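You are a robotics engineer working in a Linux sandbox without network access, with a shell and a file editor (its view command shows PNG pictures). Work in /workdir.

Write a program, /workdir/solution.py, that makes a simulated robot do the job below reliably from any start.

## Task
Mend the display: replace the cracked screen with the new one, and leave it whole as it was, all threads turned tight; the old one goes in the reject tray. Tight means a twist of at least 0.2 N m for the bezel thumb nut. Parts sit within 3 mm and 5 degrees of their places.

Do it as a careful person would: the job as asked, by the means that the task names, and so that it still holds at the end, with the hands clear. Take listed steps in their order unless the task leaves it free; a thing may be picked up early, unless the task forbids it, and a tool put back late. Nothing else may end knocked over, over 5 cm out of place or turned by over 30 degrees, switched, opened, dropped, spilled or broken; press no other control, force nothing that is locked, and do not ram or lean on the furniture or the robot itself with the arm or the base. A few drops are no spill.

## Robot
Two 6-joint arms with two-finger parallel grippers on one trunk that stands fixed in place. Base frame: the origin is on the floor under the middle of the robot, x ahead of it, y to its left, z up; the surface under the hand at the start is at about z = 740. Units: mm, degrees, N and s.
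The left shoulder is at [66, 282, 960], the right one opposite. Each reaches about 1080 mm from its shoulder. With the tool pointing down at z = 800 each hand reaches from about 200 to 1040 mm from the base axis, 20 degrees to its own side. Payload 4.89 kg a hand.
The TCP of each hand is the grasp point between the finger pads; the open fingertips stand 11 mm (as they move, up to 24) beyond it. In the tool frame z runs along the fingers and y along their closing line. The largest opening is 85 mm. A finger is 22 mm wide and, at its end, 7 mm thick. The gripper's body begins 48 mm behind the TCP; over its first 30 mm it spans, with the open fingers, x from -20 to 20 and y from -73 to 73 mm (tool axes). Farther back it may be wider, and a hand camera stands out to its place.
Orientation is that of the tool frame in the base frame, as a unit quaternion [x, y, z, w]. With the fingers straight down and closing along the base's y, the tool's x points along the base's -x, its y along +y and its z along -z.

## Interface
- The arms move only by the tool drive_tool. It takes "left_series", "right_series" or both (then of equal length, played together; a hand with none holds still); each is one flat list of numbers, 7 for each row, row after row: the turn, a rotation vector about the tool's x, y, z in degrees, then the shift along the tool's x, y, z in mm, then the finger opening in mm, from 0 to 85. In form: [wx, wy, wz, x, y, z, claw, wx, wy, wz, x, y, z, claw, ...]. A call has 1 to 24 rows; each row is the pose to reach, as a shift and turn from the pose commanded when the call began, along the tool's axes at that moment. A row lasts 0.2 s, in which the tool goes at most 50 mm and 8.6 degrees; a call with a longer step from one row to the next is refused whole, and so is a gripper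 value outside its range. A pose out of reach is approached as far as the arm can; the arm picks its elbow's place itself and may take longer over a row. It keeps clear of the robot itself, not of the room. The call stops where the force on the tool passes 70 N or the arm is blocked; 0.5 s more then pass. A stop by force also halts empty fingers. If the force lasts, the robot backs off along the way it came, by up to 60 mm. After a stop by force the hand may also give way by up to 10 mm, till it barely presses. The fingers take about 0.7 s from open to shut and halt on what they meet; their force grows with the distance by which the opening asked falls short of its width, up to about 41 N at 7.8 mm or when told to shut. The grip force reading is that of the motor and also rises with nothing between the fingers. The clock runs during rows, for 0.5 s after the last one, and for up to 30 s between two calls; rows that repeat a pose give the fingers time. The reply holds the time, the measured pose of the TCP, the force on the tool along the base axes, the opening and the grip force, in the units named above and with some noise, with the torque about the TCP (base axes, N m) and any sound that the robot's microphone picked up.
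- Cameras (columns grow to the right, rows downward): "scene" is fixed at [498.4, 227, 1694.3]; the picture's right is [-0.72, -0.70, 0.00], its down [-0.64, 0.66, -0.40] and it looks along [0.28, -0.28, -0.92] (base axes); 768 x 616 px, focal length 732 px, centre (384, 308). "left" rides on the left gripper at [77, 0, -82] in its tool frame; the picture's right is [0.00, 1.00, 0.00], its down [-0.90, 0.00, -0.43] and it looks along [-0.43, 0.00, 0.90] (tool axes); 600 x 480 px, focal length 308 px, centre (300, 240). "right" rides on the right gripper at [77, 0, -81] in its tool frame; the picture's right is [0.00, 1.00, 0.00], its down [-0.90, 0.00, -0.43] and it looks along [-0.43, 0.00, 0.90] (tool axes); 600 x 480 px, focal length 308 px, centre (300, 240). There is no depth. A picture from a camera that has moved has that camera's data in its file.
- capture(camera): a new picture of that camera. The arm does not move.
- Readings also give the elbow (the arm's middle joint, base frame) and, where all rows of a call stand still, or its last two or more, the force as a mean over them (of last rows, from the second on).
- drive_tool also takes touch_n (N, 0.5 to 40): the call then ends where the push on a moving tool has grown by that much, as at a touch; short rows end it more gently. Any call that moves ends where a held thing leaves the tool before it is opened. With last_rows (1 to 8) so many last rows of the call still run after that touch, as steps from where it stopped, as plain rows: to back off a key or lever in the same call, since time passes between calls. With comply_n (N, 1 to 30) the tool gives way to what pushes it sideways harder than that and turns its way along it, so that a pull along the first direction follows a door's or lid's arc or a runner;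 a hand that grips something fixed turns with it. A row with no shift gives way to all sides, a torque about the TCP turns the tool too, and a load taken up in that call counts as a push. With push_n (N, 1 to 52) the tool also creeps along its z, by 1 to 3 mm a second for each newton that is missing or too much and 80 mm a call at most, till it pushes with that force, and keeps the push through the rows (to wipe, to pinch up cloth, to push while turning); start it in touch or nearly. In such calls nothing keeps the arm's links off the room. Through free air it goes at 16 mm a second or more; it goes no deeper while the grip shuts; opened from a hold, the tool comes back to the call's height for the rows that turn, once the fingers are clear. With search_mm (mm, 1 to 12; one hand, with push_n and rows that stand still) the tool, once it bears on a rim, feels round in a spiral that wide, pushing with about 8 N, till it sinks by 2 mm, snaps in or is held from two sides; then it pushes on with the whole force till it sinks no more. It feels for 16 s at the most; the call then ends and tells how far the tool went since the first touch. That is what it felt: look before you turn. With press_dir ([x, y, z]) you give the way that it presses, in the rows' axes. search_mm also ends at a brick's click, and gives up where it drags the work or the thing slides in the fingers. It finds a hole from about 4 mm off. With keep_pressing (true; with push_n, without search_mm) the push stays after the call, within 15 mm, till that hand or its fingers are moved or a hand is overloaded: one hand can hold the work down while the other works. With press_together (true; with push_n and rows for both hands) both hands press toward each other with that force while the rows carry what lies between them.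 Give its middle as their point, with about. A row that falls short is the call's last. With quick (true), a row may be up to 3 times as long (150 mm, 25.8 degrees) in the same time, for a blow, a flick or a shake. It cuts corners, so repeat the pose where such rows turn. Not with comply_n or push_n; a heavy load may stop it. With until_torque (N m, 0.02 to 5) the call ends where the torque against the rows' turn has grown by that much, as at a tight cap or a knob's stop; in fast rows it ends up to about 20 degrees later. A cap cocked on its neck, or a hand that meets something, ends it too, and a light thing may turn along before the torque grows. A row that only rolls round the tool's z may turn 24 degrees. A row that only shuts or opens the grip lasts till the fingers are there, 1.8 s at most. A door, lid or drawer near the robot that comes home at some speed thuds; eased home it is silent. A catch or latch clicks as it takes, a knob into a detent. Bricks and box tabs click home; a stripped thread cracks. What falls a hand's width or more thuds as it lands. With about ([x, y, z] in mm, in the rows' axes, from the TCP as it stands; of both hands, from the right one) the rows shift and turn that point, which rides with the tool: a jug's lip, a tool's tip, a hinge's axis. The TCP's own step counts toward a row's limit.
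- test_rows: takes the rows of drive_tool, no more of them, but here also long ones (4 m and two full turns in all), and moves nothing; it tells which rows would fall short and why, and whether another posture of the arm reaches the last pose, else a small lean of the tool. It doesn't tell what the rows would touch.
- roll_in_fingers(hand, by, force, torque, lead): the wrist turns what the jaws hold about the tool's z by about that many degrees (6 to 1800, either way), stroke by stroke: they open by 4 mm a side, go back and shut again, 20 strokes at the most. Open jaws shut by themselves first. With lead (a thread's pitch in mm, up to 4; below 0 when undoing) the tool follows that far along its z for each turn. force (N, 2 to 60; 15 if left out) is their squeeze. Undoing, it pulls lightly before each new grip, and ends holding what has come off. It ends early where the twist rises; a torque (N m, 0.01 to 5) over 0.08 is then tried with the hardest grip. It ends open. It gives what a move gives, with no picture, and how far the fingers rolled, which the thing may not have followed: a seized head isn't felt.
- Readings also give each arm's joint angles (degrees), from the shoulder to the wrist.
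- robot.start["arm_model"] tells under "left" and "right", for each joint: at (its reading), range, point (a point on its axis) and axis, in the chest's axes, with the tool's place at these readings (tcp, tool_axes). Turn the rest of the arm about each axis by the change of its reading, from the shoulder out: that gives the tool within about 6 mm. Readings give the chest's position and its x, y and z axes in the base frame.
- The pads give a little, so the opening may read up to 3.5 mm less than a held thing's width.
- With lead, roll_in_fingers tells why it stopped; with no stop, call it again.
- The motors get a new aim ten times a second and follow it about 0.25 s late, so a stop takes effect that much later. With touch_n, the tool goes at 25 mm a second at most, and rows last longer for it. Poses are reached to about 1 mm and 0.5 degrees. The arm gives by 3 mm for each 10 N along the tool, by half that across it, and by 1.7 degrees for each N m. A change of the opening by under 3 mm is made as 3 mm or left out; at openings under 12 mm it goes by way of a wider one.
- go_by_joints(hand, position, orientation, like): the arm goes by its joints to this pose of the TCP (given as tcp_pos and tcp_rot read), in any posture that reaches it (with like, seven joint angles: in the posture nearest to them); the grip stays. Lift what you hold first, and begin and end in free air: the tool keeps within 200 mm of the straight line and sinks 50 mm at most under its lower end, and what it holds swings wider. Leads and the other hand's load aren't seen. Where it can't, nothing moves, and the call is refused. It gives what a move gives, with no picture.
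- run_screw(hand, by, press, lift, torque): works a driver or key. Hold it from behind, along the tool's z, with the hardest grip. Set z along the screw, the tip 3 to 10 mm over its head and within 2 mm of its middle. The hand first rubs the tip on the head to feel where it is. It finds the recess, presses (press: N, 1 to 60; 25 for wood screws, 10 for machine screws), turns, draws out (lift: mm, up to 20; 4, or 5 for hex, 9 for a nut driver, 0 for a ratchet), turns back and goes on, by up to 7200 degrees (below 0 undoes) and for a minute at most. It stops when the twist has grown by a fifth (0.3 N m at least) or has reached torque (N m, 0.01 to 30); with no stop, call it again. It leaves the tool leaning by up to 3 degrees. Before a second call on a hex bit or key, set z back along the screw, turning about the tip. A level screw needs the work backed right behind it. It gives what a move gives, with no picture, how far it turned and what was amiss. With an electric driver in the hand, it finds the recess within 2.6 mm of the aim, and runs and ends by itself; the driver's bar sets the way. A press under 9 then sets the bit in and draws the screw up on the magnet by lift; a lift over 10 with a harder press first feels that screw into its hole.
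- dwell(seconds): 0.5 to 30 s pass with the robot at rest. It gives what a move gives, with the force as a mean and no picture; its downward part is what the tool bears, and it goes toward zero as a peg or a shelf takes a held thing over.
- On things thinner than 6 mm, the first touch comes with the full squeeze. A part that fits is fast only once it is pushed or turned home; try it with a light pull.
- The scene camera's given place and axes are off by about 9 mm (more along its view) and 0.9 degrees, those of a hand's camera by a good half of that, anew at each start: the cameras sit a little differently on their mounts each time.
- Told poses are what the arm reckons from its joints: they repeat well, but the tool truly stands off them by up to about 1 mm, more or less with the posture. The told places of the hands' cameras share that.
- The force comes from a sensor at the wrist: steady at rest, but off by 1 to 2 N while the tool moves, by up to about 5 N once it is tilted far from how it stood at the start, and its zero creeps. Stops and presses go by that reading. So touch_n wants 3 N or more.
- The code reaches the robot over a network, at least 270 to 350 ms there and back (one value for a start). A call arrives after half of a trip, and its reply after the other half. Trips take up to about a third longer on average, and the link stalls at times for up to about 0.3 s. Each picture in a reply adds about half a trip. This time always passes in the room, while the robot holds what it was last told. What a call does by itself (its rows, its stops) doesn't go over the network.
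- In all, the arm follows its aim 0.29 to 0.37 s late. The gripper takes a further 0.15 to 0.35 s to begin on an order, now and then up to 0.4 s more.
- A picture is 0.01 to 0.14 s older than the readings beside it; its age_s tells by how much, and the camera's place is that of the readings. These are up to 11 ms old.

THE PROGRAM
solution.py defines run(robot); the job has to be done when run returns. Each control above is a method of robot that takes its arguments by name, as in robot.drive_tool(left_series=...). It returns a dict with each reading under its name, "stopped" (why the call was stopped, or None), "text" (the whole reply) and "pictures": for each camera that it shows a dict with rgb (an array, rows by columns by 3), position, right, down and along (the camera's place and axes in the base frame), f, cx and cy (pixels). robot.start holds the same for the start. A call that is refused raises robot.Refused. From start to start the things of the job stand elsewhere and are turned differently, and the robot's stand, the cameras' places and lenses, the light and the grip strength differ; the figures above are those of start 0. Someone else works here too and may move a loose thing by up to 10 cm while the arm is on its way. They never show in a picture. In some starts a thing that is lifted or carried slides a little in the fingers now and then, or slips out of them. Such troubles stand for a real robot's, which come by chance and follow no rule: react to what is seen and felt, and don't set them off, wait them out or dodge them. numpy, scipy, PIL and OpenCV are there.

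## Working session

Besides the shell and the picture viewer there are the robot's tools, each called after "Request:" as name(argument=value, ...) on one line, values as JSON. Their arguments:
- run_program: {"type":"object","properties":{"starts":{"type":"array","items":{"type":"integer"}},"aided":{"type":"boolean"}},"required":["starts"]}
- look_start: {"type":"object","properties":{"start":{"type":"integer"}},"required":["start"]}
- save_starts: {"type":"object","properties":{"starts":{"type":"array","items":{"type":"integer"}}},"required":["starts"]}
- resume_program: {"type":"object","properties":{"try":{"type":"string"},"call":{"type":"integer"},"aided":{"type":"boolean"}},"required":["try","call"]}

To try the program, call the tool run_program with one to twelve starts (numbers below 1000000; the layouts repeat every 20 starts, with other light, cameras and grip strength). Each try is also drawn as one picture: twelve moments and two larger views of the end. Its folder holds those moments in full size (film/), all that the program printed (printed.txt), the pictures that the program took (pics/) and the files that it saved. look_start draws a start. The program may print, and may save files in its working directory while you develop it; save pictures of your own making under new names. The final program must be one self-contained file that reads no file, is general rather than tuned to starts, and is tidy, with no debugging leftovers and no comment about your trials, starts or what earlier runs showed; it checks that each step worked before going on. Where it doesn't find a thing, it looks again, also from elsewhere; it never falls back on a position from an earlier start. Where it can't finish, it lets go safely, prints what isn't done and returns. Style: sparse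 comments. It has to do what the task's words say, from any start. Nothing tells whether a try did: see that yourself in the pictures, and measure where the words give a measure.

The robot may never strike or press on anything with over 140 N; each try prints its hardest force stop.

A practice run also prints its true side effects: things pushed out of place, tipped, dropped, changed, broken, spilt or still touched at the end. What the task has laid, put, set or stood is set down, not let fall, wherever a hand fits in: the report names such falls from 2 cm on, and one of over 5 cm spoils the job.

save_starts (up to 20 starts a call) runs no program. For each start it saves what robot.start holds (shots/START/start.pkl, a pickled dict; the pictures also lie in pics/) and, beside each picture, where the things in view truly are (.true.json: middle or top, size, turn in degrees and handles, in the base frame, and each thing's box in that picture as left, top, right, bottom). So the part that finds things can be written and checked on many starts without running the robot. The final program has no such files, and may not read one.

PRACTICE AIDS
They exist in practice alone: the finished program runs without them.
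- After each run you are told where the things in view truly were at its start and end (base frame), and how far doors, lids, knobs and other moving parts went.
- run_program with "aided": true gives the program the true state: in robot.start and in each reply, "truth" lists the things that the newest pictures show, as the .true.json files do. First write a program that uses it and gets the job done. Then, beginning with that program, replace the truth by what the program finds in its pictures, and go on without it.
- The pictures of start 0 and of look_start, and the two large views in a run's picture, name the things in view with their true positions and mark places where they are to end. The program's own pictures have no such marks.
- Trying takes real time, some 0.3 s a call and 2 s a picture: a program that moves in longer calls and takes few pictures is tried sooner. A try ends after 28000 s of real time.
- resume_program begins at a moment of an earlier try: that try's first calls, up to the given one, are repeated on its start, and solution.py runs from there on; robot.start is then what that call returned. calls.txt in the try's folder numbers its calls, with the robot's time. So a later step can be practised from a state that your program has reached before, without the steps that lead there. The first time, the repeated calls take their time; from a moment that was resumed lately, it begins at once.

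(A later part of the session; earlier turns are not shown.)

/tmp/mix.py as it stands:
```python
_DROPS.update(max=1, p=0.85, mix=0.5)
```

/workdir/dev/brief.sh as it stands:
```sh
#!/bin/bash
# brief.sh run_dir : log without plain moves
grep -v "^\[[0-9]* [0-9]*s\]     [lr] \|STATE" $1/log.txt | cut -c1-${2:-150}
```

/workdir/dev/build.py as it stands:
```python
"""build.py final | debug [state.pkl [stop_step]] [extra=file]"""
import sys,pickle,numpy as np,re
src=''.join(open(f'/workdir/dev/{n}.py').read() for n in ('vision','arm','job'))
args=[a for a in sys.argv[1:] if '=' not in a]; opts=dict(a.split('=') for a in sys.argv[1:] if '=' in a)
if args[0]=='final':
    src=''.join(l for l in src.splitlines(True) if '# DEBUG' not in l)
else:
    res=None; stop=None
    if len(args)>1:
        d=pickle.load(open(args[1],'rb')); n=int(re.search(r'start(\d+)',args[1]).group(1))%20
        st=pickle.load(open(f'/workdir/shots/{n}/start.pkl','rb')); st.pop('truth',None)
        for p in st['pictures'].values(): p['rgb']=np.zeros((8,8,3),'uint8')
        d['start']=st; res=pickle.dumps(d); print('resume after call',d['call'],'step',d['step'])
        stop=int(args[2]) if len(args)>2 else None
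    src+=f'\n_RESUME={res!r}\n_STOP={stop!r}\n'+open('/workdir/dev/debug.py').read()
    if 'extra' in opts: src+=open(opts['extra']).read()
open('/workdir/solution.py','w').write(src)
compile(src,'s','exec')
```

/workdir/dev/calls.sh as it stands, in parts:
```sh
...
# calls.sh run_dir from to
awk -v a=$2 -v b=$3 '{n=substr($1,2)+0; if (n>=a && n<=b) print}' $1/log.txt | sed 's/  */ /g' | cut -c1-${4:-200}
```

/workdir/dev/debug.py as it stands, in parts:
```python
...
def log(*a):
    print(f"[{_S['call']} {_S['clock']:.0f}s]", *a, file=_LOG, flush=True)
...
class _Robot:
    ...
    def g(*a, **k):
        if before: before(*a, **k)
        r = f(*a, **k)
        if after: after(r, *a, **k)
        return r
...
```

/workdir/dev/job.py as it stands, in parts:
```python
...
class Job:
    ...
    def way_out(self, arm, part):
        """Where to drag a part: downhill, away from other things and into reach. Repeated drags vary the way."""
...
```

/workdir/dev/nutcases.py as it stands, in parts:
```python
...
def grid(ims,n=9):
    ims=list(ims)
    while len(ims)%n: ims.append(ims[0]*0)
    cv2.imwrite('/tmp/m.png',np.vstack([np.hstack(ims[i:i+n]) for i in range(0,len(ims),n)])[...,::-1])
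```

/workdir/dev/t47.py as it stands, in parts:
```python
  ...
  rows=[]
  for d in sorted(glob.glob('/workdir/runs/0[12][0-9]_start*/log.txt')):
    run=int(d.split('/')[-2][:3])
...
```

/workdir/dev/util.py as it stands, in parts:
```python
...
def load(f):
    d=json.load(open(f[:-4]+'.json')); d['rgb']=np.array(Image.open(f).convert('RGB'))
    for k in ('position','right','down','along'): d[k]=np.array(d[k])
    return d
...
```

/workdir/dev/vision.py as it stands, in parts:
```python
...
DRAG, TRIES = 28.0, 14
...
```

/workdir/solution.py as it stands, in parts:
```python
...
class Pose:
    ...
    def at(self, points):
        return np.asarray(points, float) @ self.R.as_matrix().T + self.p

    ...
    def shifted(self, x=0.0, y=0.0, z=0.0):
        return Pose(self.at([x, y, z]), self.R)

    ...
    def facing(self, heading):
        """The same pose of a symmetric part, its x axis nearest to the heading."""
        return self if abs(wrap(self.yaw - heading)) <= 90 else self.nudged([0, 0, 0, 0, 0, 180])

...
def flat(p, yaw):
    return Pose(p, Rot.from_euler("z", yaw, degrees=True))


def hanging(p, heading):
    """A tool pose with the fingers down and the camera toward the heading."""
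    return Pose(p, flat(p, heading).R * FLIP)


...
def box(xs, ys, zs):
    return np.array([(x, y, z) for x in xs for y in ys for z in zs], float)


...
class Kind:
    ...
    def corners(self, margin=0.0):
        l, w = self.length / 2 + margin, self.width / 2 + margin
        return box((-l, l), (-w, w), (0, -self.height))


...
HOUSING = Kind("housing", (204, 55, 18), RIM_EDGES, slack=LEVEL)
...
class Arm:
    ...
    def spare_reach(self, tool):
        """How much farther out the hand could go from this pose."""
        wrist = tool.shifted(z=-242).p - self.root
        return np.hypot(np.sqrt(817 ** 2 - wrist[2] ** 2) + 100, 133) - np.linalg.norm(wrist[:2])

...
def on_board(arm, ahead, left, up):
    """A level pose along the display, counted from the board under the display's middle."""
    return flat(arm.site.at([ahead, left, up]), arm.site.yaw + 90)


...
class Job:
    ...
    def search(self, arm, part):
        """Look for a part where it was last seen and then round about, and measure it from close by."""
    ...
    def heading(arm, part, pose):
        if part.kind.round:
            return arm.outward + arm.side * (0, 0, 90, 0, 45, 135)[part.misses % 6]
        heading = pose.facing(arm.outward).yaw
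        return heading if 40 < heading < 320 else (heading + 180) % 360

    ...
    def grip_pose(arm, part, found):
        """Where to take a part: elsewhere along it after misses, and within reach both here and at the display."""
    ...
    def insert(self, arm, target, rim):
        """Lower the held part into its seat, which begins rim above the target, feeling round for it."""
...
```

```bash
cd /workdir; python dev/build.py final; cat > dev/t49.py <<'E'
import sys,glob,re,pickle,numpy as np,cv2,types
sys.path.insert(0,'/workdir')
from solution import *
tiles=[]
for d in sorted(glob.glob('/workdir/runs/0[12][0-9]_start*/log.txt')):
    run=d.split('/')[-2]; n=int(run.split('start')[1])%20; st=None
    if int(run[:3])<15: continue
    for l in open(d):
        m=re.search(r'STATE (\d+)',l)
        if m: st=int(m[1])
        m=re.search(r'spot tray #\d+ \[(.*?)\] yaw (\S+)',l)
        if m: tray=flat(np.array(m[1].split(),float),float(m[2]))
        m=re.search(r'\[(\d+) .*DRAG (.*?) \[(.*?)\] yaw (\S+) tilt (\S+)',l)
        if not m or 'nut' in m[2]: continue
        S=pickle.load(open(f'/workdir/runs/{run}/state_{st:02d}.pkl','rb'))
        job=Job(types.SimpleNamespace(start=pickle.load(open(f'/workdir/shots/{n}/start.pkl','rb'))))
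        parts=[*job.nuts.values(),job.bezel,job.window,job.old,job.new,job.tray,job.rails]
        un=lambda o:Pose(o[1],Rot.from_quat(o[2]))
        for p in parts: p.pose=un(S['parts'][p.name]['pose'])
        part=[p for p in parts if p.name==m[2]][0]
        if 'screen' in part.name: job.tray.pose=tray
        arm=job.right if 'screen' in part.name else job.left
        arm.site=un(S['arms'][arm.name]['site'])
        part.pose=flat(np.array(m[3].split(),float),float(m[4]))
        im=np.full((300,360,3),255,'uint8'); c=part.pose.p
        px=lambda p:np.round(np.c_[180-(p[:,1]-c[1]),150-(p[:,0]-c[0])]).astype(np.int32)
        for k,pose,col in [(HOUSING,on_board(arm,0,0,18),(0,0,0))]+[(p.kind,p.pose,(255,0,0) if p is part else (0,150,0)) for p in parts]:
            for o in {-k.pair,k.pair}: cv2.polylines(im,[px(pose.shifted(y=o).at(k.corners())[[0,2,6,4]])],True,col)
        for k,col in ((3,(0,200,255)),(2,(0,120,255)),(0,(0,0,255))):
            part.drags=k; w=job.way_out(arm,part); cv2.arrowedLine(im,*map(tuple,px(np.array([c,c+w*1.5])).tolist()),col,1+(k==0))
        found=part.pose.facing(job.heading(arm,part,part.pose)); g=job.grip_pose(arm,part,found)
        if g:
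            for s in (-1,1): cv2.polylines(im,[px(g.at(box((-11,11),(s*(part.kind.width/2+7),s*(part.kind.width/2+14)),(20,)))[[0,1,3,2]])],True,(200,0,200))
        cv2.putText(im,f'{run} {m[1]} t{m[5]} lean {180-g.tilt if g else -1:.0f}',(2,14),0,0.45,(0,0,0)); im[-1]=0; im[:,-1]=0
        tiles.append(im)
tiles=tiles[:30]; tiles+=[tiles[0]*0]*(-len(tiles)%6)
cv2.imwrite('/tmp/m.png',np.vstack([np.hstack(tiles[i:i+6]) for i in range(0,len(tiles),6)]))
E
python dev/t49.py
```

```text
(no output)
```

View /tmp/m.png

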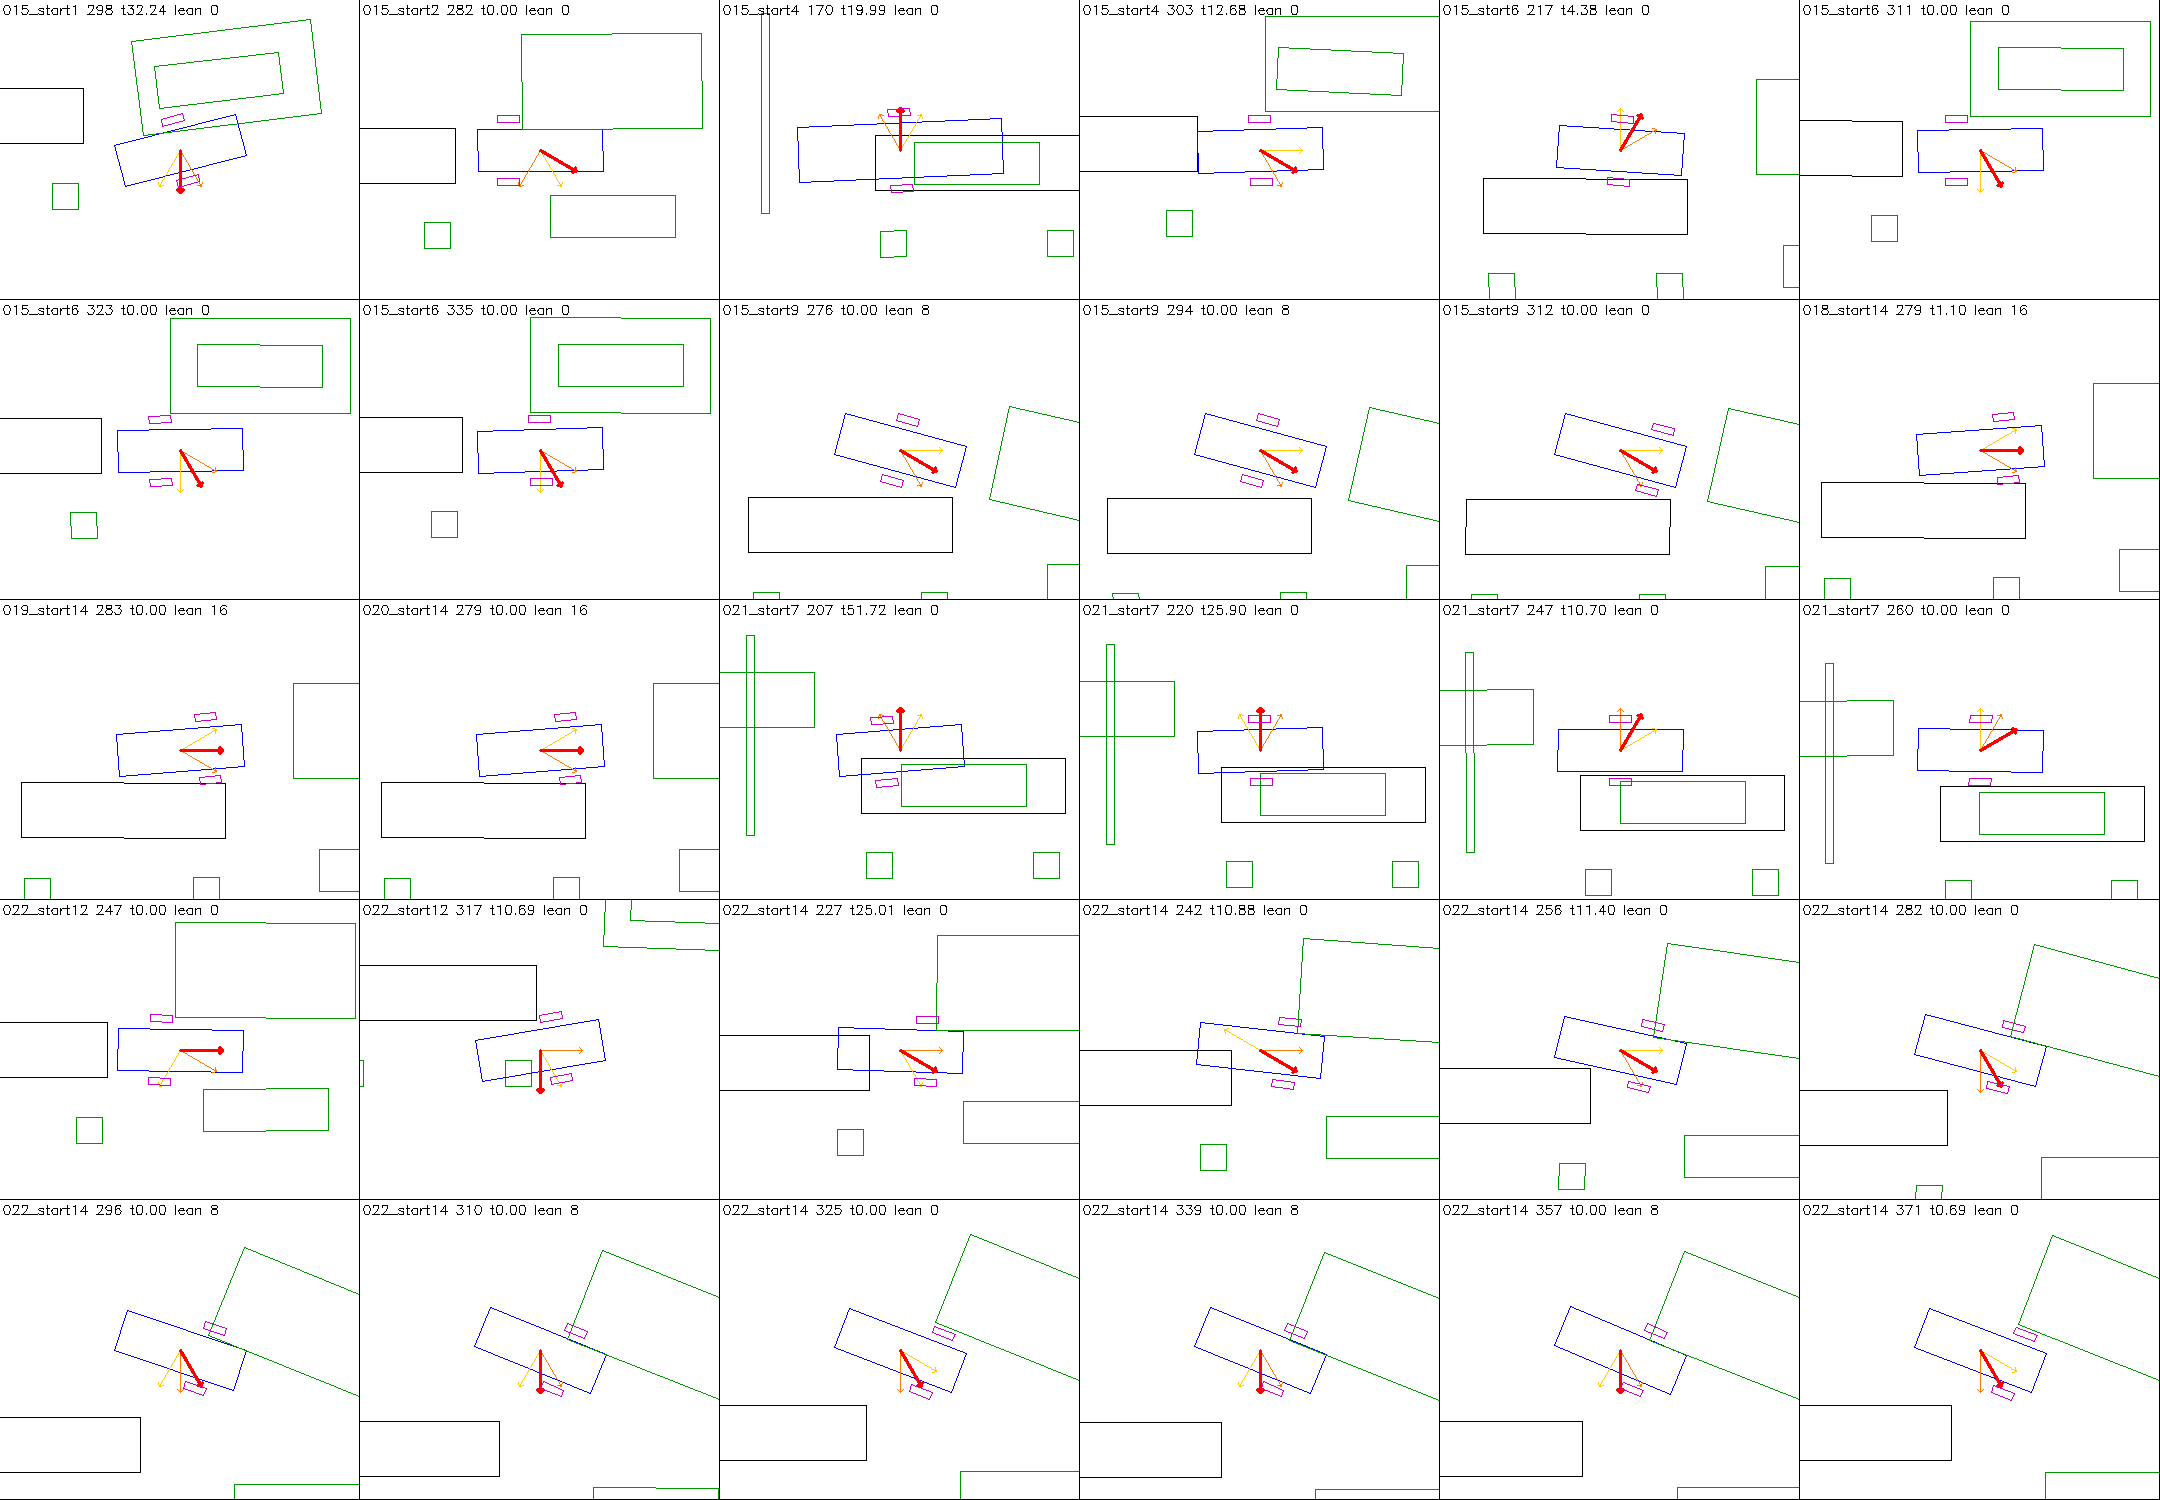

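```bash
cd /workdir; python - <<'E'
import sys,pickle,types
from solution import *
for n in (14,9,1):
    job=Job(types.SimpleNamespace(start=pickle.load(open(f'/workdir/shots/{n}/start.pkl','rb'))))
    T={t['name']:t for t in pickle.load(open(f'/workdir/shots/{n}/start.pkl','rb')).get('truth',[]) if 'centre' in t}
    c={14:(863,25),9:(813,75),1:(813,-25)}[n]
    for a in (job.left,job.right):
        print(n,a.name,a.root,[ (p,round(a.spare_reach(hanging([c[0],c[1]+p*a.side,836],0)))) for p in (-42,-20,0,20,42,84)],'tray',[round(a.spare_reach(hanging([c[0]+80,c[1]-260+p*a.side,810],0))) for p in (-42,0,42)])
E
grep -h "display housing middle" -o runs/*/printed.txt | head -1; for n in $(seq 0 19); do python - <<E
import json,glob
for f in sorted(glob.glob('/workdir/shots/$n/pics/*.true.json')):
    T=json.load(open(f)); T=T if isinstance(T,list) else T.get('things',T)
    h=[t for t in T if 'housing' in t['name']]
    if h: print($n,h[0].get('centre') or h[0].get('middle'),end='; '); break
E
done
```

```text
14 left [ 60.  420.1 960. ] [(-42, 4), (-20, 14), (0, 23), (20, 32), (42, 41), (84, 57)] tray [-204, -178, -154]
14 right [  60.  -419.9  960. ] [(-42, -21), (-20, -10), (0, 0), (20, 10), (42, 20), (84, 38)] tray [10, 19, 27]
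9 left [ 60. 420. 960.] [(-42, 71), (-20, 81), (0, 90), (20, 98), (42, 106), (84, 121)] tray [-133, -108, -84]
9 right [  60. -420.  960.] [(-42, -7), (-20, 6), (0, 17), (20, 28), (42, 39), (84, 60)] tray [44, 56, 66]
1 left [ 60. 420. 960.] [(-42, 21), (-20, 33), (0, 43), (20, 53), (42, 64), (84, 83)] tray [-197, -170, -143]
1 right [  60. -420.  960.] [(-42, 47), (-20, 58), (0, 68), (20, 77), (42, 86), (84, 103)] tray [70, 78, 83]
0 [763.0, 75.0, 774.0]; 1 [813.0, -25.0, 774.0]; 2 [663.0, 75.0, 774.0]; 3 [713.0, 75.0, 774.0]; 4 [713.0, 25.0, 774.0]; 5 [763.0, 75.0, 774.0]; 7 [763.0, 75.0, 774.0]; 8 [663.0, 75.0, 774.0]; 9 [813.0, 75.0, 774.0]; 10 [713.0, 25.0, 774.0]; 11 [763.0, 75.0, 774.0]; 12 [663.0, 75.0, 774.0]; 13 [763.0, 75.0, 774.0]; 14 [863.0, 25.0, 774.0]; 15 [713.0, 75.0, 774.0]; 16 [763.0, 25.0, 774.0]; 17 [663.0, 75.0, 774.0]; 18 [763.0, 75.0, 774.0]; 19 [713.0, 75.0, 774.0]; 
```

```bash
cd /workdir; echo '_DROPS.update(max=1, p=0.9, mix=0)' > /tmp/mix.py; cat dev/x_drop.py /tmp/mix.py > /tmp/x.py; python dev/build.py debug extra=/tmp/x.py
```

```text
(no output)
```

Request:
run_program(starts=[114,134,154,109,129,101,100,102,103,104,116,117], aided=true)

```text
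start 114: the program ran to its end; ended at 898 s after 409 calls; force stops 0; side effects: none; picture: runs/026_start114/film.png
truly, at the start (base frame, mm): new screen middle [803.0, -235.0, 763.0], turned -90.0 degrees; display window middle [863.0, 25.0, 779.0], turned -90.0 degrees; display bezel middle [863.0, 25.0, 777.0], turned -90.0 degrees; bezel thumb nut middle [863.0, 109.0, 796.0], turned -90.0 degrees; bezel thumb nut middle [863.0, -59.0, 796.0], turned -90.0 degrees; cracked screen middle [863.0, 25.0, 772.0], turned -90.0 degrees; reject tray top [943.0, -235.0, 754.0], turned -90.0 degrees
truly, at the end (base frame, mm): new screen middle [802.0, -235.0, 763.0], turned -89.0 degrees; display window middle [865.0, 276.0, 761.0], turned -90.0 degrees; display bezel middle [948.0, 276.0, 767.0], turned -90.0 degrees; bezel thumb nut middle [782.0, 109.0, 760.0], turned 177.0 degrees; bezel thumb nut middle [784.0, -59.0, 760.0], turned -30.0 degrees; cracked screen middle [859.0, -220.0, 754.0], turned -90.0 degrees; reject tray top [928.0, -238.0, 754.0], turned -90.0 degrees; reject tray middle [928.0, -238.0, 763.0], turned -90.0 degrees; display housing middle [863.0, 25.0, 774.0], turned -89.0 degrees; display work board middle [903.0, 25.0, 766.0], turned -90.0 degrees
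Setback: the bezel slipped out of the fingers.
Setback: the window slipped out of the fingers.
Setback: the cracked screen slipped out of the fingers.
Setback: the fingers met something beside the cracked screen.
Setback: the fingers met something beside the cracked screen.
Setback: the fingers met something beside the cracked screen.
Setback: the fingers met something beside the cracked screen.
Setback: the fingers met something beside the cracked screen.
Setback: the fingers met something beside the cracked screen.
Setback: the fingers met something beside the cracked screen.
Setback: the fingers missed the cracked screen.
Setback: the fingers missed the cracked screen.
Setback: the fingers met something beside the cracked screen.
Setback: the fingers met something beside the cracked screen.
Setback: the fingers met something beside the cracked screen.
Setback: the fingers met something beside the cracked screen.
Giving up: 14 setbacks in one step.
Not done: put the cracked screen in the tray; put the new screen in; put the window back; put the bezel back; screw the left nut on; screw the right nut on; turn the right nut snug; tighten the left nut; tighten the right nut; check the left nut.
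sim 898.1 real 1624 calls 409

start 134: the program ran to its end; ended at 1676 s after 786 calls; force stops 0; side effects: none; picture: runs/026_start134/film.png
truly, at the start (base frame, mm): new screen middle [803.0, -235.0, 763.0], turned -90.0 degrees; display window middle [863.0, 25.0, 779.0], turned -90.0 degrees; display bezel middle [863.0, 25.0, 777.0], turned -90.0 degrees; bezel thumb nut middle [863.0, 109.0, 796.0], turned -90.0 degrees; bezel thumb nut middle [863.0, -59.0, 796.0], turned -90.0 degrees; cracked screen middle [863.0, 25.0, 772.0], turned -90.0 degrees; reject tray top [943.0, -235.0, 754.0], turned -90.0 degrees; reject tray middle [943.0, -235.0, 763.0], turned -90.0 degrees; display housing middle [863.0, 25.0, 774.0], turned -90.0 degrees
truly, at the end (base frame, mm): new screen middle [862.0, 24.0, 772.0], turned -90.0 degrees; display window middle [862.0, 24.0, 779.0], turned -90.0 degrees; display bezel middle [863.0, 24.0, 777.0], turned -90.0 degrees; bezel thumb nut middle [863.0, 108.0, 796.0], turned -94.0 degrees; bezel thumb nut middle [862.0, -60.0, 795.0], turned -117.0 degrees; cracked screen middle [947.0, -235.0, 758.0], turned -91.0 degrees; reject tray top [946.0, -235.0, 754.0], turned -90.0 degrees; reject tray middle [946.0, -235.0, 763.0], turned -90.0 degrees; display housing middle [862.0, 24.0, 774.0], turned -90.0 degrees; display work board middle [903.0, 25.0, 766.0], turned -90.0 degrees
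Setback: the bezel slipped out of the fingers.
Setback: the cracked screen slipped out of the fingers.
Setback: the new screen slipped out of the fingers.
Setback: the fingers met something beside the new screen.
Setback: the fingers met something beside the new screen.
Setback: the fingers met something beside the new screen.
Setback: the fingers met something beside the new screen.
Setback: the fingers met something beside the new screen.
Setback: the fingers met something beside the new screen.
Setback: the fingers met something beside the new screen.
Setback: the fingers met something beside the new screen.
Setback: the fingers met something beside the new screen.
Setback: the window slipped out of the fingers.
Setback: the bezel slipped out of the fingers.
The display is mended.
sim 1675.8 real 3015 calls 786

start 154: the program ran to its end; ended at 936 s after 409 calls; force stops 0; side effects: none; picture: runs/026_start154/film.png
truly, at the start (base frame, mm): new screen middle [803.0, -235.0, 763.0], turned -90.0 degrees; display window middle [863.0, 25.0, 779.0], turned -90.0 degrees; display bezel middle [863.0, 25.0, 777.0], turned -90.0 degrees; bezel thumb nut middle [863.0, 109.0, 796.0], turned -90.0 degrees; bezel thumb nut middle [863.0, -59.0, 796.0], turned -90.0 degrees; cracked screen middle [863.0, 25.0, 772.0], turned -90.0 degrees; reject tray top [943.0, -235.0, 754.0], turned -90.0 degrees; display housing middle [863.0, 25.0, 774.0], turned -90.0 degrees
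truly, at the end (base frame, mm): new screen middle [803.0, -235.0, 763.0], turned -90.0 degrees; display window middle [865.0, 277.0, 761.0], turned -90.0 degrees; display bezel middle [947.0, 277.0, 767.0], turned -90.0 degrees; bezel thumb nut middle [783.0, -59.0, 760.0], turned -31.0 degrees; cracked screen middle [870.0, -177.0, 754.0], turned -90.0 degrees; reject tray top [939.0, -261.0, 754.0], turned -90.0 degrees; reject tray middle [939.0, -261.0, 763.0], turned -90.0 degrees; display housing middle [862.0, 26.0, 774.0], turned -90.0 degrees; display work board middle [903.0, 25.0, 766.0], turned -90.0 degrees
Setback: the bezel slipped out of the fingers.
Setback: the window slipped out of the fingers.
Setback: the cracked screen slipped out of the fingers.
Setback: the fingers met something beside the cracked screen.
Setback: the fingers met something beside the cracked screen.
Setback: the fingers met something beside the cracked screen.
Setback: the fingers met something beside the cracked screen.
Setback: the fingers met something beside the cracked screen.
Setback: the fingers met something beside the cracked screen.
Setback: the fingers missed the cracked screen.
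Setback: the fingers met something beside the cracked screen.
Setback: the fingers met something beside the cracked screen.
Setback: the fingers met something beside the cracked screen.
Setback: the fingers met something beside the cracked screen.
Setback: the fingers missed the cracked screen.
Setback: the fingers missed the cracked screen.
Giving up: 14 setbacks in one step.
Not done: put the cracked screen in the tray; put the new screen in; put the window back; put the bezel back; screw the left nut on; screw the right nut on; turn the right nut snug; tighten the left nut; tighten the right nut; check the left nut.
sim 935.8 real 1609 calls 409

start 109: the program ran to its end; ended at 2484 s after 499 calls; force stops 0; side effects: none; picture: runs/026_start109/film.png
truly, at the start (base frame, mm): new screen middle [753.0, -185.0, 763.0], turned -90.0 degrees; display window middle [813.0, 75.0, 779.0], turned -90.0 degrees; display bezel middle [813.0, 75.0, 777.0], turned -90.0 degrees; bezel thumb nut middle [813.0, 159.0, 796.0], turned -90.0 degrees; bezel thumb nut middle [813.0, -9.0, 796.0], turned -90.0 degrees; cracked screen middle [813.0, 75.0, 772.0], turned -90.0 degrees; reject tray top [866.0, -162.0, 754.0], turned -103.0 degrees; display housing middle [813.0, 75.0, 774.0], turned -90.0 degrees; reject tray middle [866.0, -162.0, 763.0], turned -103.0 degrees; display work board middle [853.0, 75.0, 766.0], turned -90.0 degrees
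truly, at the end (base frame, mm): new screen middle [753.0, -185.0, 763.0], turned -90.0 degrees; display window middle [815.0, 327.0, 761.0], turned -90.0 degrees; display bezel middle [898.0, 327.0, 767.0], turned -90.0 degrees; bezel thumb nut middle [734.0, -8.0, 760.0], turned -36.0 degrees; cracked screen middle [796.0, -54.0, 786.0], turned -89.0 degrees; reject tray top [866.0, -162.0, 754.0], turned -103.0 degrees; reject tray middle [866.0, -162.0, 763.0], turned -103.0 degrees; display housing middle [813.0, 75.0, 774.0], turned -90.0 degrees; display work board middle [853.0, 75.0, 766.0], turned -90.0 degrees
Setback: the window slipped out of the fingers.
Setback: the cracked screen slipped out of the fingers.
Setback: the cracked screen is not to be seen.
Setback: the cracked screen is not to be seen.
Setback: the cracked screen is not to be seen.
Setback: the cracked screen is not to be seen.
Setback: the cracked screen is not to be seen.
Setback: the cracked screen is not to be seen.
Setback: the cracked screen is not to be seen.
Setback: the cracked screen is not to be seen.
Setback: the cracked screen is not to be seen.
Setback: the cracked screen is not to be seen.
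Setback: the cracked screen is not to be seen.
Setback: the cracked screen is not to be seen.
Setback: the cracked screen is not to be seen.
Giving up: 14 setbacks in one step.
Not done: put the cracked screen in the tray; put the new screen in; put the window back; put the bezel back; screw the left nut on; screw the right nut on; turn the right nut snug; tighten the left nut; tighten the right nut; check the left nut.
sim 2484.1 real 4921 calls 499

start 129: the program ran to its end; ended at 1320 s after 614 calls; force stops 0; side effects: none; picture: runs/026_start129/film.png
truly, at the start (base frame, mm): new screen middle [753.0, -185.0, 763.0], turned -90.0 degrees; display window middle [813.0, 75.0, 779.0], turned -90.0 degrees; display bezel middle [813.0, 75.0, 777.0], turned -90.0 degrees; bezel thumb nut middle [813.0, 159.0, 796.0], turned -90.0 degrees; bezel thumb nut middle [813.0, -9.0, 796.0], turned -90.0 degrees; cracked screen middle [813.0, 75.0, 772.0], turned -90.0 degrees; reject tray top [866.0, -162.0, 754.0], turned -103.0 degrees; display housing middle [813.0, 75.0, 774.0], turned -90.0 degrees; display work board middle [853.0, 75.0, 766.0], turned -90.0 degrees; reject tray middle [866.0, -162.0, 763.0], turned -103.0 degrees
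truly, at the end (base frame, mm): new screen middle [813.0, 74.0, 772.0], turned -90.0 degrees; display window middle [812.0, 74.0, 779.0], turned -90.0 degrees; display bezel middle [812.0, 74.0, 777.0], turned -90.0 degrees; bezel thumb nut middle [813.0, 158.0, 795.0], turned 89.0 degrees; bezel thumb nut middle [812.0, -10.0, 796.0], turned 41.0 degrees; cracked screen middle [865.0, -162.0, 758.0], turned -103.0 degrees; reject tray top [866.0, -162.0, 754.0], turned -103.0 degrees; reject tray middle [866.0, -162.0, 763.0], turned -103.0 degrees; display housing middle [813.0, 74.0, 774.0], turned -90.0 degrees; display work board middle [853.0, 75.0, 766.0], turned -90.0 degrees
Setback: the bezel slipped out of the fingers.
Setback: the window slipped out of the fingers.
Setback: the cracked screen slipped out of the fingers.
Setback: the new screen slipped out of the fingers.
Setback: the bezel slipped out of the fingers.
The display is mended.
sim 1319.8 real 2432 calls 614

start 101: the program ran to its end; ended at 1847 s after 864 calls; force stops 0; side effects: none; picture: runs/026_start101/film.png
truly, at the start (base frame, mm): new screen middle [753.0, -285.0, 763.0], turned -90.0 degrees; display window middle [813.0, -25.0, 779.0], turned -90.0 degrees; display bezel middle [813.0, -25.0, 777.0], turned -90.0 degrees; bezel thumb nut middle [813.0, 59.0, 796.0], turned -90.0 degrees; bezel thumb nut middle [813.0, -109.0, 796.0], turned -90.0 degrees; cracked screen middle [813.0, -25.0, 772.0], turned -90.0 degrees; reject tray top [852.0, -270.0, 754.0], turned 97.0 degrees; reject tray middle [852.0, -270.0, 763.0], turned 97.0 degrees; display housing middle [813.0, -25.0, 774.0], turned -90.0 degrees; display work board middle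 [853.0, -25.0, 766.0], turned -90.0 degrees
truly, at the end (base frame, mm): new screen middle [813.0, -25.0, 772.0], turned -90.0 degrees; display window middle [812.0, -25.0, 779.0], turned -91.0 degrees; display bezel middle [812.0, -25.0, 777.0], turned -90.0 degrees; bezel thumb nut middle [813.0, 59.0, 795.0], turned 103.0 degrees; bezel thumb nut middle [812.0, -109.0, 796.0], turned -112.0 degrees; cracked screen middle [850.0, -272.0, 758.0], turned -81.0 degrees; reject tray top [851.0, -272.0, 754.0], turned 99.0 degrees; reject tray middle [851.0, -272.0, 763.0], turned 99.0 degrees; display housing middle [813.0, -25.0, 774.0], turned -90.0 degrees; display work board middle [853.0, -25.0, 766.0], turned -90.0 degrees
Setback: the window slipped out of the fingers.
Setback: the cracked screen slipped out of the fingers.
Setback: the fingers met something beside the cracked screen.
Setback: the new screen slipped out of the fingers.
Setback: the new screen slipped out of the fingers.
Setback: the fingers missed the new screen.
Setback: the fingers missed the new screen.
Setback: the fingers met something beside the new screen.
Setback: the window slipped out of the fingers.
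Setback: the window slipped out of the fingers.
Setback: the bezel slipped out of the fingers.
The display is mended.
sim 1847.2 real 3368 calls 864

start 100: the program ran to its end; ended at 1167 s after 539 calls; force stops 0; side effects: none; picture: runs/026_start100/film.png
truly, at the start (base frame, mm): new screen middle [703.0, -185.0, 763.0], turned -90.0 degrees; display window middle [763.0, 75.0, 779.0], turned -90.0 degrees; display bezel middle [763.0, 75.0, 777.0], turned -90.0 degrees; bezel thumb nut middle [763.0, 159.0, 796.0], turned -90.0 degrees; bezel thumb nut middle [763.0, -9.0, 796.0], turned -90.0 degrees; cracked screen middle [763.0, 75.0, 772.0], turned -90.0 degrees; reject tray top [843.0, -185.0, 754.0], turned -90.0 degrees; display housing middle [763.0, 75.0, 774.0], turned -90.0 degrees; display work board middle [803.0, 75.0, 766.0], turned -90.0 degrees; reject tray middle [843.0, -185.0, 763.0], turned -90.0 degrees
truly, at the end (base frame, mm): new screen middle [764.0, 75.0, 772.0], turned -90.0 degrees; display window middle [799.0, 193.0, 762.0], turned -67.0 degrees; display bezel middle [847.0, 335.0, 767.0], turned -86.0 degrees; bezel thumb nut middle [684.0, 157.0, 760.0], turned 176.0 degrees; bezel thumb nut middle [683.0, -9.0, 760.0], turned -46.0 degrees; cracked screen middle [844.0, -187.0, 758.0], turned -90.0 degrees; reject tray top [843.0, -185.0, 754.0], turned -90.0 degrees; reject tray middle [843.0, -185.0, 763.0], turned -90.0 degrees; display housing middle [764.0, 75.0, 774.0], turned -90.0 degrees; display work board middle [803.0, 75.0, 766.0], turned -90.0 degrees
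Setback: the bezel slipped out of the fingers.
Setback: the window slipped out of the fingers.
Setback: the cracked screen slipped out of the fingers.
Setback: the new screen slipped out of the fingers.
Setback: the window slipped out of the fingers.
Setback: the fingers met something beside the window.
Setback: the fingers met something beside the window.
Setback: the fingers met something beside the window.
Setback: the fingers met something beside the window.
Setback: the fingers met something beside the window.
Setback: the fingers met something beside the window.
Setback: the fingers met something beside the window.
Setback: the fingers met something beside the window.
Setback: the fingers met something beside the window.
Setback: the fingers met something beside the window.
Setback: the fingers met something beside the window.
Setback: the fingers met something beside the window.
Setback: the fingers met something beside the window.
Giving up: 14 setbacks in one step.
Not done: put the window back; put the bezel back; screw the left nut on; screw the right nut on; turn the right nut snug; tighten the left nut; tighten the right nut; check the left nut.
sim 1167.0 real 1999 calls 539

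start 102: the program ran to its end; ended at 1452 s after 664 calls; force stops 0; side effects: none; picture: runs/026_start102/film.png
truly, at the start (base frame, mm): new screen middle [603.0, -185.0, 763.0], turned -90.0 degrees; display window middle [663.0, 75.0, 779.0], turned -90.0 degrees; display bezel middle [663.0, 75.0, 777.0], turned -90.0 degrees; bezel thumb nut middle [663.0, 159.0, 796.0], turned -90.0 degrees; bezel thumb nut middle [663.0, -9.0, 796.0], turned -90.0 degrees; cracked screen middle [663.0, 75.0, 772.0], turned -90.0 degrees; reject tray top [743.0, -185.0, 754.0], turned -90.0 degrees; reject tray middle [743.0, -185.0, 763.0], turned -90.0 degrees; display housing middle [663.0, 75.0, 774.0], turned -90.0 degrees; display work board middle [703.0, 75.0, 766.0], turned -90.0 degrees
truly, at the end (base frame, mm): new screen middle [663.0, 74.0, 772.0], turned -91.0 degrees; display window middle [662.0, 74.0, 779.0], turned -90.0 degrees; display bezel middle [662.0, 75.0, 777.0], turned -90.0 degrees; bezel thumb nut middle [663.0, 158.0, 795.0], turned 81.0 degrees; bezel thumb nut middle [662.0, -10.0, 796.0], turned 45.0 degrees; cracked screen middle [743.0, -186.0, 758.0], turned -90.0 degrees; reject tray top [743.0, -185.0, 754.0], turned -90.0 degrees; reject tray middle [743.0, -185.0, 763.0], turned -90.0 degrees; display housing middle [663.0, 74.0, 774.0], turned -90.0 degrees; display work board middle [703.0, 75.0, 766.0], turned -90.0 degrees
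Setback: the bezel slipped out of the fingers.
Setback: the window slipped out of the fingers.
Setback: the window slipped out of the fingers.
Setback: the fingers met something beside the window.
Setback: the fingers met something beside the window.
Setback: the cracked screen slipped out of the fingers.
Setback: the new screen slipped out of the fingers.
Setback: the window slipped out of the fingers.
The display is mended.
sim 1451.8 real 2818 calls 664

start 103: the program ran to its end; ended at 1734 s after 797 calls; force stops 0; side effects: none; picture: runs/026_start103/film.png
truly, at the start (base frame, mm): new screen middle [653.0, -185.0, 763.0], turned -90.0 degrees; display window middle [713.0, 75.0, 779.0], turned -90.0 degrees; display bezel middle [713.0, 75.0, 777.0], turned -90.0 degrees; bezel thumb nut middle [713.0, 159.0, 796.0], turned -90.0 degrees; bezel thumb nut middle [713.0, -9.0, 796.0], turned -90.0 degrees; cracked screen middle [713.0, 75.0, 772.0], turned -90.0 degrees; reject tray top [793.0, -185.0, 754.0], turned -90.0 degrees; display housing middle [713.0, 75.0, 774.0], turned -90.0 degrees; reject tray middle [793.0, -185.0, 763.0], turned -90.0 degrees; display work board middle [753.0, 75.0, 766.0], turned -90.0 degrees
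truly, at the end (base frame, mm): new screen middle [712.0, 74.0, 772.0], turned -90.0 degrees; display window middle [712.0, 74.0, 779.0], turned -90.0 degrees; display bezel middle [712.0, 74.0, 777.0], turned -90.0 degrees; bezel thumb nut middle [713.0, 158.0, 795.0], turned 96.0 degrees; bezel thumb nut middle [712.0, -10.0, 796.0], turned -81.0 degrees; cracked screen middle [793.0, -186.0, 758.0], turned -90.0 degrees; reject tray top [793.0, -185.0, 754.0], turned -90.0 degrees; reject tray middle [793.0, -185.0, 763.0], turned -90.0 degrees; display housing middle [712.0, 74.0, 774.0], turned -90.0 degrees; display work board middle [753.0, 75.0, 766.0], turned -90.0 degrees
Setback: the bezel slipped out of the fingers.
Setback: something came along with the bezel.
Setback: the window slipped out of the fingers.
Setback: the cracked screen slipped out of the fingers.
Setback: the new screen slipped out of the fingers.
Setback: the new screen slipped out of the fingers.
Setback: the window slipped out of the fingers.
Setback: the bezel slipped out of the fingers.
The display is mended.
sim 1734.1 real 3170 calls 797

start 104: the program ran to its end; ended at 1268 s after 614 calls; force stops 0; side effects: none; picture: runs/026_start104/film.png
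truly, at the start (base frame, mm): new screen middle [653.0, -235.0, 763.0], turned -90.0 degrees; display window middle [713.0, 25.0, 779.0], turned -90.0 degrees; display bezel middle [713.0, 25.0, 777.0], turned -90.0 degrees; bezel thumb nut middle [713.0, 109.0, 796.0], turned -90.0 degrees; bezel thumb nut middle [713.0, -59.0, 796.0], turned -90.0 degrees; cracked screen middle [713.0, 25.0, 772.0], turned -90.0 degrees; reject tray top [793.0, -235.0, 754.0], turned -90.0 degrees; reject tray middle [793.0, -235.0, 763.0], turned -90.0 degrees; display housing middle [713.0, 25.0, 774.0], turned -90.0 degrees; display work board middle [753.0, 25.0, 766.0], turned -90.0 degrees
truly, at the end (base frame, mm): new screen middle [713.0, 25.0, 772.0], turned -90.0 degrees; display window middle [712.0, 25.0, 779.0], turned -90.0 degrees; display bezel middle [712.0, 26.0, 777.0], turned -90.0 degrees; bezel thumb nut middle [713.0, 109.0, 795.0], turned 93.0 degrees; bezel thumb nut middle [712.0, -59.0, 796.0], turned 50.0 degrees; cracked screen middle [794.0, -236.0, 758.0], turned -90.0 degrees; reject tray top [793.0, -236.0, 754.0], turned -90.0 degrees; reject tray middle [793.0, -236.0, 763.0], turned -90.0 degrees; display housing middle [713.0, 25.0, 774.0], turned -90.0 degrees; display work board middle [753.0, 25.0, 766.0], turned -90.0 degrees
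Setback: the bezel slipped out of the fingers.
Setback: the window slipped out of the fingers.
Setback: the cracked screen slipped out of the fingers.
Setback: the new screen slipped out of the fingers.
Setback: the bezel slipped out of the fingers.
The display is mended.
sim 1268.2 real 2304 calls 614

start 116: the program ran to its end; ended at 1512 s after 689 calls; force stops 0; side effects: none; picture: runs/026_start116/film.png
truly, at the start (base frame, mm): new screen middle [703.0, -235.0, 763.0], turned -90.0 degrees; display window middle [763.0, 25.0, 779.0], turned -90.0 degrees; display bezel middle [763.0, 25.0, 777.0], turned -90.0 degrees; bezel thumb nut middle [763.0, 109.0, 796.0], turned -90.0 degrees; bezel thumb nut middle [763.0, -59.0, 796.0], turned -90.0 degrees; cracked screen middle [763.0, 25.0, 772.0], turned -90.0 degrees; reject tray top [843.0, -235.0, 754.0], turned -90.0 degrees; reject tray middle [843.0, -235.0, 763.0], turned -90.0 degrees; display housing middle [763.0, 25.0, 774.0], turned -90.0 degrees; display work board middle [803.0, 25.0, 766.0], turned -90.0 degrees
truly, at the end (base frame, mm): new screen middle [763.0, 24.0, 772.0], turned -90.0 degrees; display window middle [763.0, 24.0, 779.0], turned -90.0 degrees; display bezel middle [764.0, 24.0, 777.0], turned -91.0 degrees; bezel thumb nut middle [763.0, 108.0, 796.0], turned -72.0 degrees; bezel thumb nut middle [762.0, -60.0, 795.0], turned -116.0 degrees; cracked screen middle [842.0, -235.0, 758.0], turned -90.0 degrees; reject tray top [843.0, -235.0, 754.0], turned -90.0 degrees; reject tray middle [843.0, -235.0, 763.0], turned -90.0 degrees; display housing middle [763.0, 24.0, 774.0], turned -90.0 degrees; display work board middle [803.0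, 25.0, 766.0], turned -90.0 degrees
Setback: the bezel slipped out of the fingers.
Setback: the window slipped out of the fingers.
Setback: the cracked screen slipped out of the fingers.
Setback: the new screen slipped out of the fingers.
Setback: the window slipped out of the fingers.
Setback: the bezel slipped out of the fingers.
Setback: the fingers missed the left nut.
The display is mended.
sim 1512.0 real 2916 calls 689

start 117: the program ran to its end; ended at 1356 s after 619 calls; force stops 0; side effects: none; picture: runs/026_start117/film.png
truly, at the start (base frame, mm): new screen middle [603.0, -185.0, 763.0], turned -90.0 degrees; display window middle [663.0, 75.0, 779.0], turned -90.0 degrees; display bezel middle [663.0, 75.0, 777.0], turned -90.0 degrees; bezel thumb nut middle [663.0, 159.0, 796.0], turned -90.0 degrees; bezel thumb nut middle [663.0, -9.0, 796.0], turned -90.0 degrees; cracked screen middle [663.0, 75.0, 772.0], turned -90.0 degrees; reject tray top [743.0, -185.0, 754.0], turned -90.0 degrees; reject tray middle [743.0, -185.0, 763.0], turned -90.0 degrees; display housing middle [663.0, 75.0, 774.0], turned -90.0 degrees; display work board middle [703.0, 75.0, 766.0], turned -90.0 degrees
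truly, at the end (base frame, mm): new screen middle [663.0, 74.0, 772.0], turned -90.0 degrees; display window middle [663.0, 74.0, 779.0], turned -91.0 degrees; display bezel middle [664.0, 74.0, 777.0], turned -91.0 degrees; bezel thumb nut middle [664.0, 158.0, 796.0], turned -90.0 degrees; bezel thumb nut middle [662.0, -10.0, 795.0], turned -129.0 degrees; cracked screen middle [743.0, -184.0, 758.0], turned -90.0 degrees; reject tray top [743.0, -185.0, 754.0], turned -90.0 degrees; reject tray middle [743.0, -185.0, 763.0], turned -90.0 degrees; display housing middle [663.0, 74.0, 774.0], turned -90.0 degrees; display work board middle [703.0, 75.0, 766.0], turned -90.0 degrees
Setback: the bezel slipped out of the fingers.
Setback: the window slipped out of the fingers.
Setback: the cracked screen slipped out of the fingers.
Setback: the window slipped out of the fingers.
Setback: the bezel slipped out of the fingers.
The display is mended.
sim 1355.5 real 2478 calls 619
```

```bash
cd /workdir; python dev/build.py final; for s in 114 154; do echo == $s; n=$(dev/brief.sh runs/026_start$s | grep -n "DROP cracked" | head -1 | cut -d: -f1); dev/brief.sh runs/026_start$s 190 | sed -n "$n,\$p" | grep "DRAG\|RETRY\|DROP" | sed 's/  */ /g; s/the fingers //; s/ the cracked screen//; s/ cracked screen//' | head -40; done; for s in 134 100; do echo == $s; grep "DRAG\|RETRY\|DROP" runs/026_start$s/log.txt | sed 's/  */ /g; s/the fingers //' | tail -n +6| head -36; done
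```

```text
== 114
[228 502s] DROP [ 0. -128. 65.]
[229 504s] RETRY slipped out of the fingers
[238 524s] RETRY met something beside
[243 531s] DRAG [863.4 -112.1 784.7] yaw 270.81 tilt 24.57 sup 0.98
[253 556s] RETRY met something beside
[258 562s] DRAG [864.3 -132.4 768.0] yaw 270.50 tilt 8.60 sup 0.99
[267 587s] RETRY met something beside
[272 593s] DRAG [866.4 -150.1 759.3] yaw 270.49 tilt 0.00 sup 0.99
[281 619s] RETRY met something beside
[286 625s] DRAG [866.1 -177.8 759.3] yaw 270.51 tilt 0.00 sup 0.99
[295 650s] RETRY met something beside
[300 656s] DRAG [866.2 -204.9 759.3] yaw 270.49 tilt 0.00 sup 0.99
[309 681s] RETRY met something beside
[314 688s] DRAG [866.2 -177.9 759.3] yaw 270.44 tilt 0.00 sup 0.98
[323 714s] RETRY met something beside
[328 720s] DRAG [858.9 -199.8 759.3] yaw 269.55 tilt 0.00 sup 0.99
[340 754s] RETRY missed
[352 779s] RETRY missed
[362 796s] RETRY met something beside
[367 802s] DRAG [869.6 -222.9 759.3] yaw 269.74 tilt 0.00 sup 0.99
[377 829s] RETRY met something beside
[382 835s] DRAG [859.0 -221.0 759.3] yaw 269.99 tilt 0.00 sup 0.99
[392 861s] RETRY met something beside
[397 867s] DRAG [858.8 -220.8 759.3] yaw 270.01 tilt 0.00 sup 0.99
[407 892s] RETRY met something beside
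== 154
[224 517s] DROP [ -0. -168. 64.]
[225 518s] RETRY slipped out of the fingers
[233 534s] RETRY met something beside
[238 541s] DRAG [862.3 -145.2 761.2] yaw 270.51 tilt 3.55 sup 0.99
[247 566s] RETRY met something beside
[252 572s] DRAG [862.9 -168.7 758.1] yaw 270.43 tilt 0.00 sup 0.98
[261 598s] RETRY met something beside
[266 605s] DRAG [862.6 -196.5 758.1] yaw 270.42 tilt 0.00 sup 0.99
[275 631s] RETRY met something beside
[280 638s] DRAG [863.1 -223.2 758.1] yaw 270.41 tilt 0.00 sup 0.99
[289 664s] RETRY met something beside
[294 670s] DRAG [858.5 -204.8 758.1] yaw 270.13 tilt 0.00 sup 0.99
[303 696s] RETRY met something beside
[308 702s] DRAG [859.2 -177.7 758.1] yaw 270.13 tilt 0.00 sup 0.98
[320 737s] RETRY missed
[330 756s] RETRY met something beside
[335 762s] DRAG [871.2 -154.9 758.1] yaw 270.22 tilt 0.00 sup 0.99
[344 786s] RETRY met something beside
[349 793s] DRAG [871.1 -154.7 758.1] yaw 270.26 tilt 0.00 sup 0.99
[358 820s] RETRY met something beside
[363 826s] DRAG [858.5 -178.0 758.1] yaw 270.24 tilt 0.00 sup 0.99
[372 852s] RETRY met something beside
[377 859s] DRAG [858.6 -151.1 758.1] yaw 270.23 tilt 0.00 sup 0.99
[391 897s] RETRY missed
[405 926s] RETRY missed
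== 134
[260 574s] RETRY the new screen slipped out of the fingers
[267 588s] RETRY met something beside the new screen
[270 592s] DRAG new screen [863.7 -107.5 784.9] yaw 270.17 tilt 25.40 sup 0.99
[279 615s] RETRY met something beside the new screen
[282 619s] DRAG new screen [864.6 -129.1 767.8] yaw 270.06 tilt 9.01 sup 1.00
[292 645s] RETRY met something beside the new screen
[295 648s] DRAG new screen [857.8 -143.9 761.7] yaw 271.42 tilt 3.40 sup 1.00
[305 675s] RETRY met something beside the new screen
[308 679s] DRAG new screen [858.3 -166.4 758.6] yaw 271.91 tilt 0.00 sup 1.00
[317 704s] RETRY met something beside the new screen
[320 708s] DRAG new screen [858.6 -182.7 758.6] yaw 271.77 tilt 0.00 sup 1.00
[329 734s] RETRY met something beside the new screen
[332 737s] DRAG new screen [858.7 -194.4 758.6] yaw 270.29 tilt 0.00 sup 1.00
[341 762s] RETRY met something beside the new screen
[344 766s] DRAG new screen [859.1 -196.6 758.6] yaw 269.98 tilt 0.00 sup 1.00
[353 791s] RETRY met something beside the new screen
[356 795s] DRAG new screen [858.4 -209.1 758.6] yaw 267.85 tilt 0.00 sup 1.00
[366 822s] RETRY met something beside the new screen
[369 825s] DRAG new screen [858.8 -197.1 758.6] yaw 269.11 tilt 0.00 sup 1.00
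[453 993s] DROP window [ 0. 84. 61.]
[454 995s] RETRY the window slipped out of the fingers
[526 1129s] DROP bezel [ 0. 215. 73.]
[527 1131s] RETRY the bezel slipped out of the fingers
== 100
[227 486s] RETRY the cracked screen slipped out of the fingers
[233 496s] DRAG cracked screen [740.9 29.2 768.5] yaw 246.10 tilt 61.22 sup 0.75
[293 624s] DROP new screen [ 0. -37. 65.]
[294 626s] RETRY the new screen slipped out of the fingers
[357 758s] DROP window [ 1. 96. 61.]
[358 760s] RETRY the window slipped out of the fingers
[362 765s] DRAG window [802.1 184.9 764.0] yaw 106.88 tilt 27.42 sup 1.00
[375 796s] RETRY met something beside the window
[378 800s] DRAG window [802.5 184.9 763.6] yaw 107.14 tilt 27.18 sup 0.99
[387 824s] RETRY met something beside the window
[390 827s] DRAG window [802.5 184.5 763.6] yaw 107.48 tilt 27.11 sup 0.99
[401 854s] RETRY met something beside the window
[404 858s] DRAG window [804.1 179.8 764.0] yaw 108.01 tilt 27.22 sup 0.99
[413 882s] RETRY met something beside the window
[416 886s] DRAG window [803.7 180.3 763.6] yaw 108.46 tilt 27.14 sup 0.99
[427 914s] RETRY met something beside the window
[430 917s] DRAG window [803.7 180.2 763.8] yaw 108.81 tilt 27.17 sup 0.99
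[441 945s] RETRY met something beside the window
[444 949s] DRAG window [802.8 182.9 763.6] yaw 109.61 tilt 27.15 sup 1.00
[454 976s] RETRY met something beside the window
[457 980s] DRAG window [796.9 198.8 763.7] yaw 110.66 tilt 27.22 sup 0.99
[466 1004s] RETRY met something beside the window
[469 1007s] DRAG window [796.9 198.4 763.7] yaw 110.84 tilt 27.16 sup 0.99
[480 1035s] RETRY met something beside the window
[483 1038s] DRAG window [797.0 198.1 763.6] yaw 111.11 tilt 27.09 sup 0.99
[492 1062s] RETRY met something beside the window
[495 1066s] DRAG window [797.0 198.4 763.8] yaw 111.21 tilt 27.22 sup 1.00
[508 1097s] RETRY met something beside the window
[511 1101s] DRAG window [799.2 191.8 763.6] yaw 112.40 tilt 27.16 sup 0.99
[524 1132s] RETRY met something beside the window
[527 1136s] DRAG window [799.5 191.3 763.7] yaw 112.86 tilt 27.06 sup 1.00
[537 1162s] RETRY met something beside the window
```

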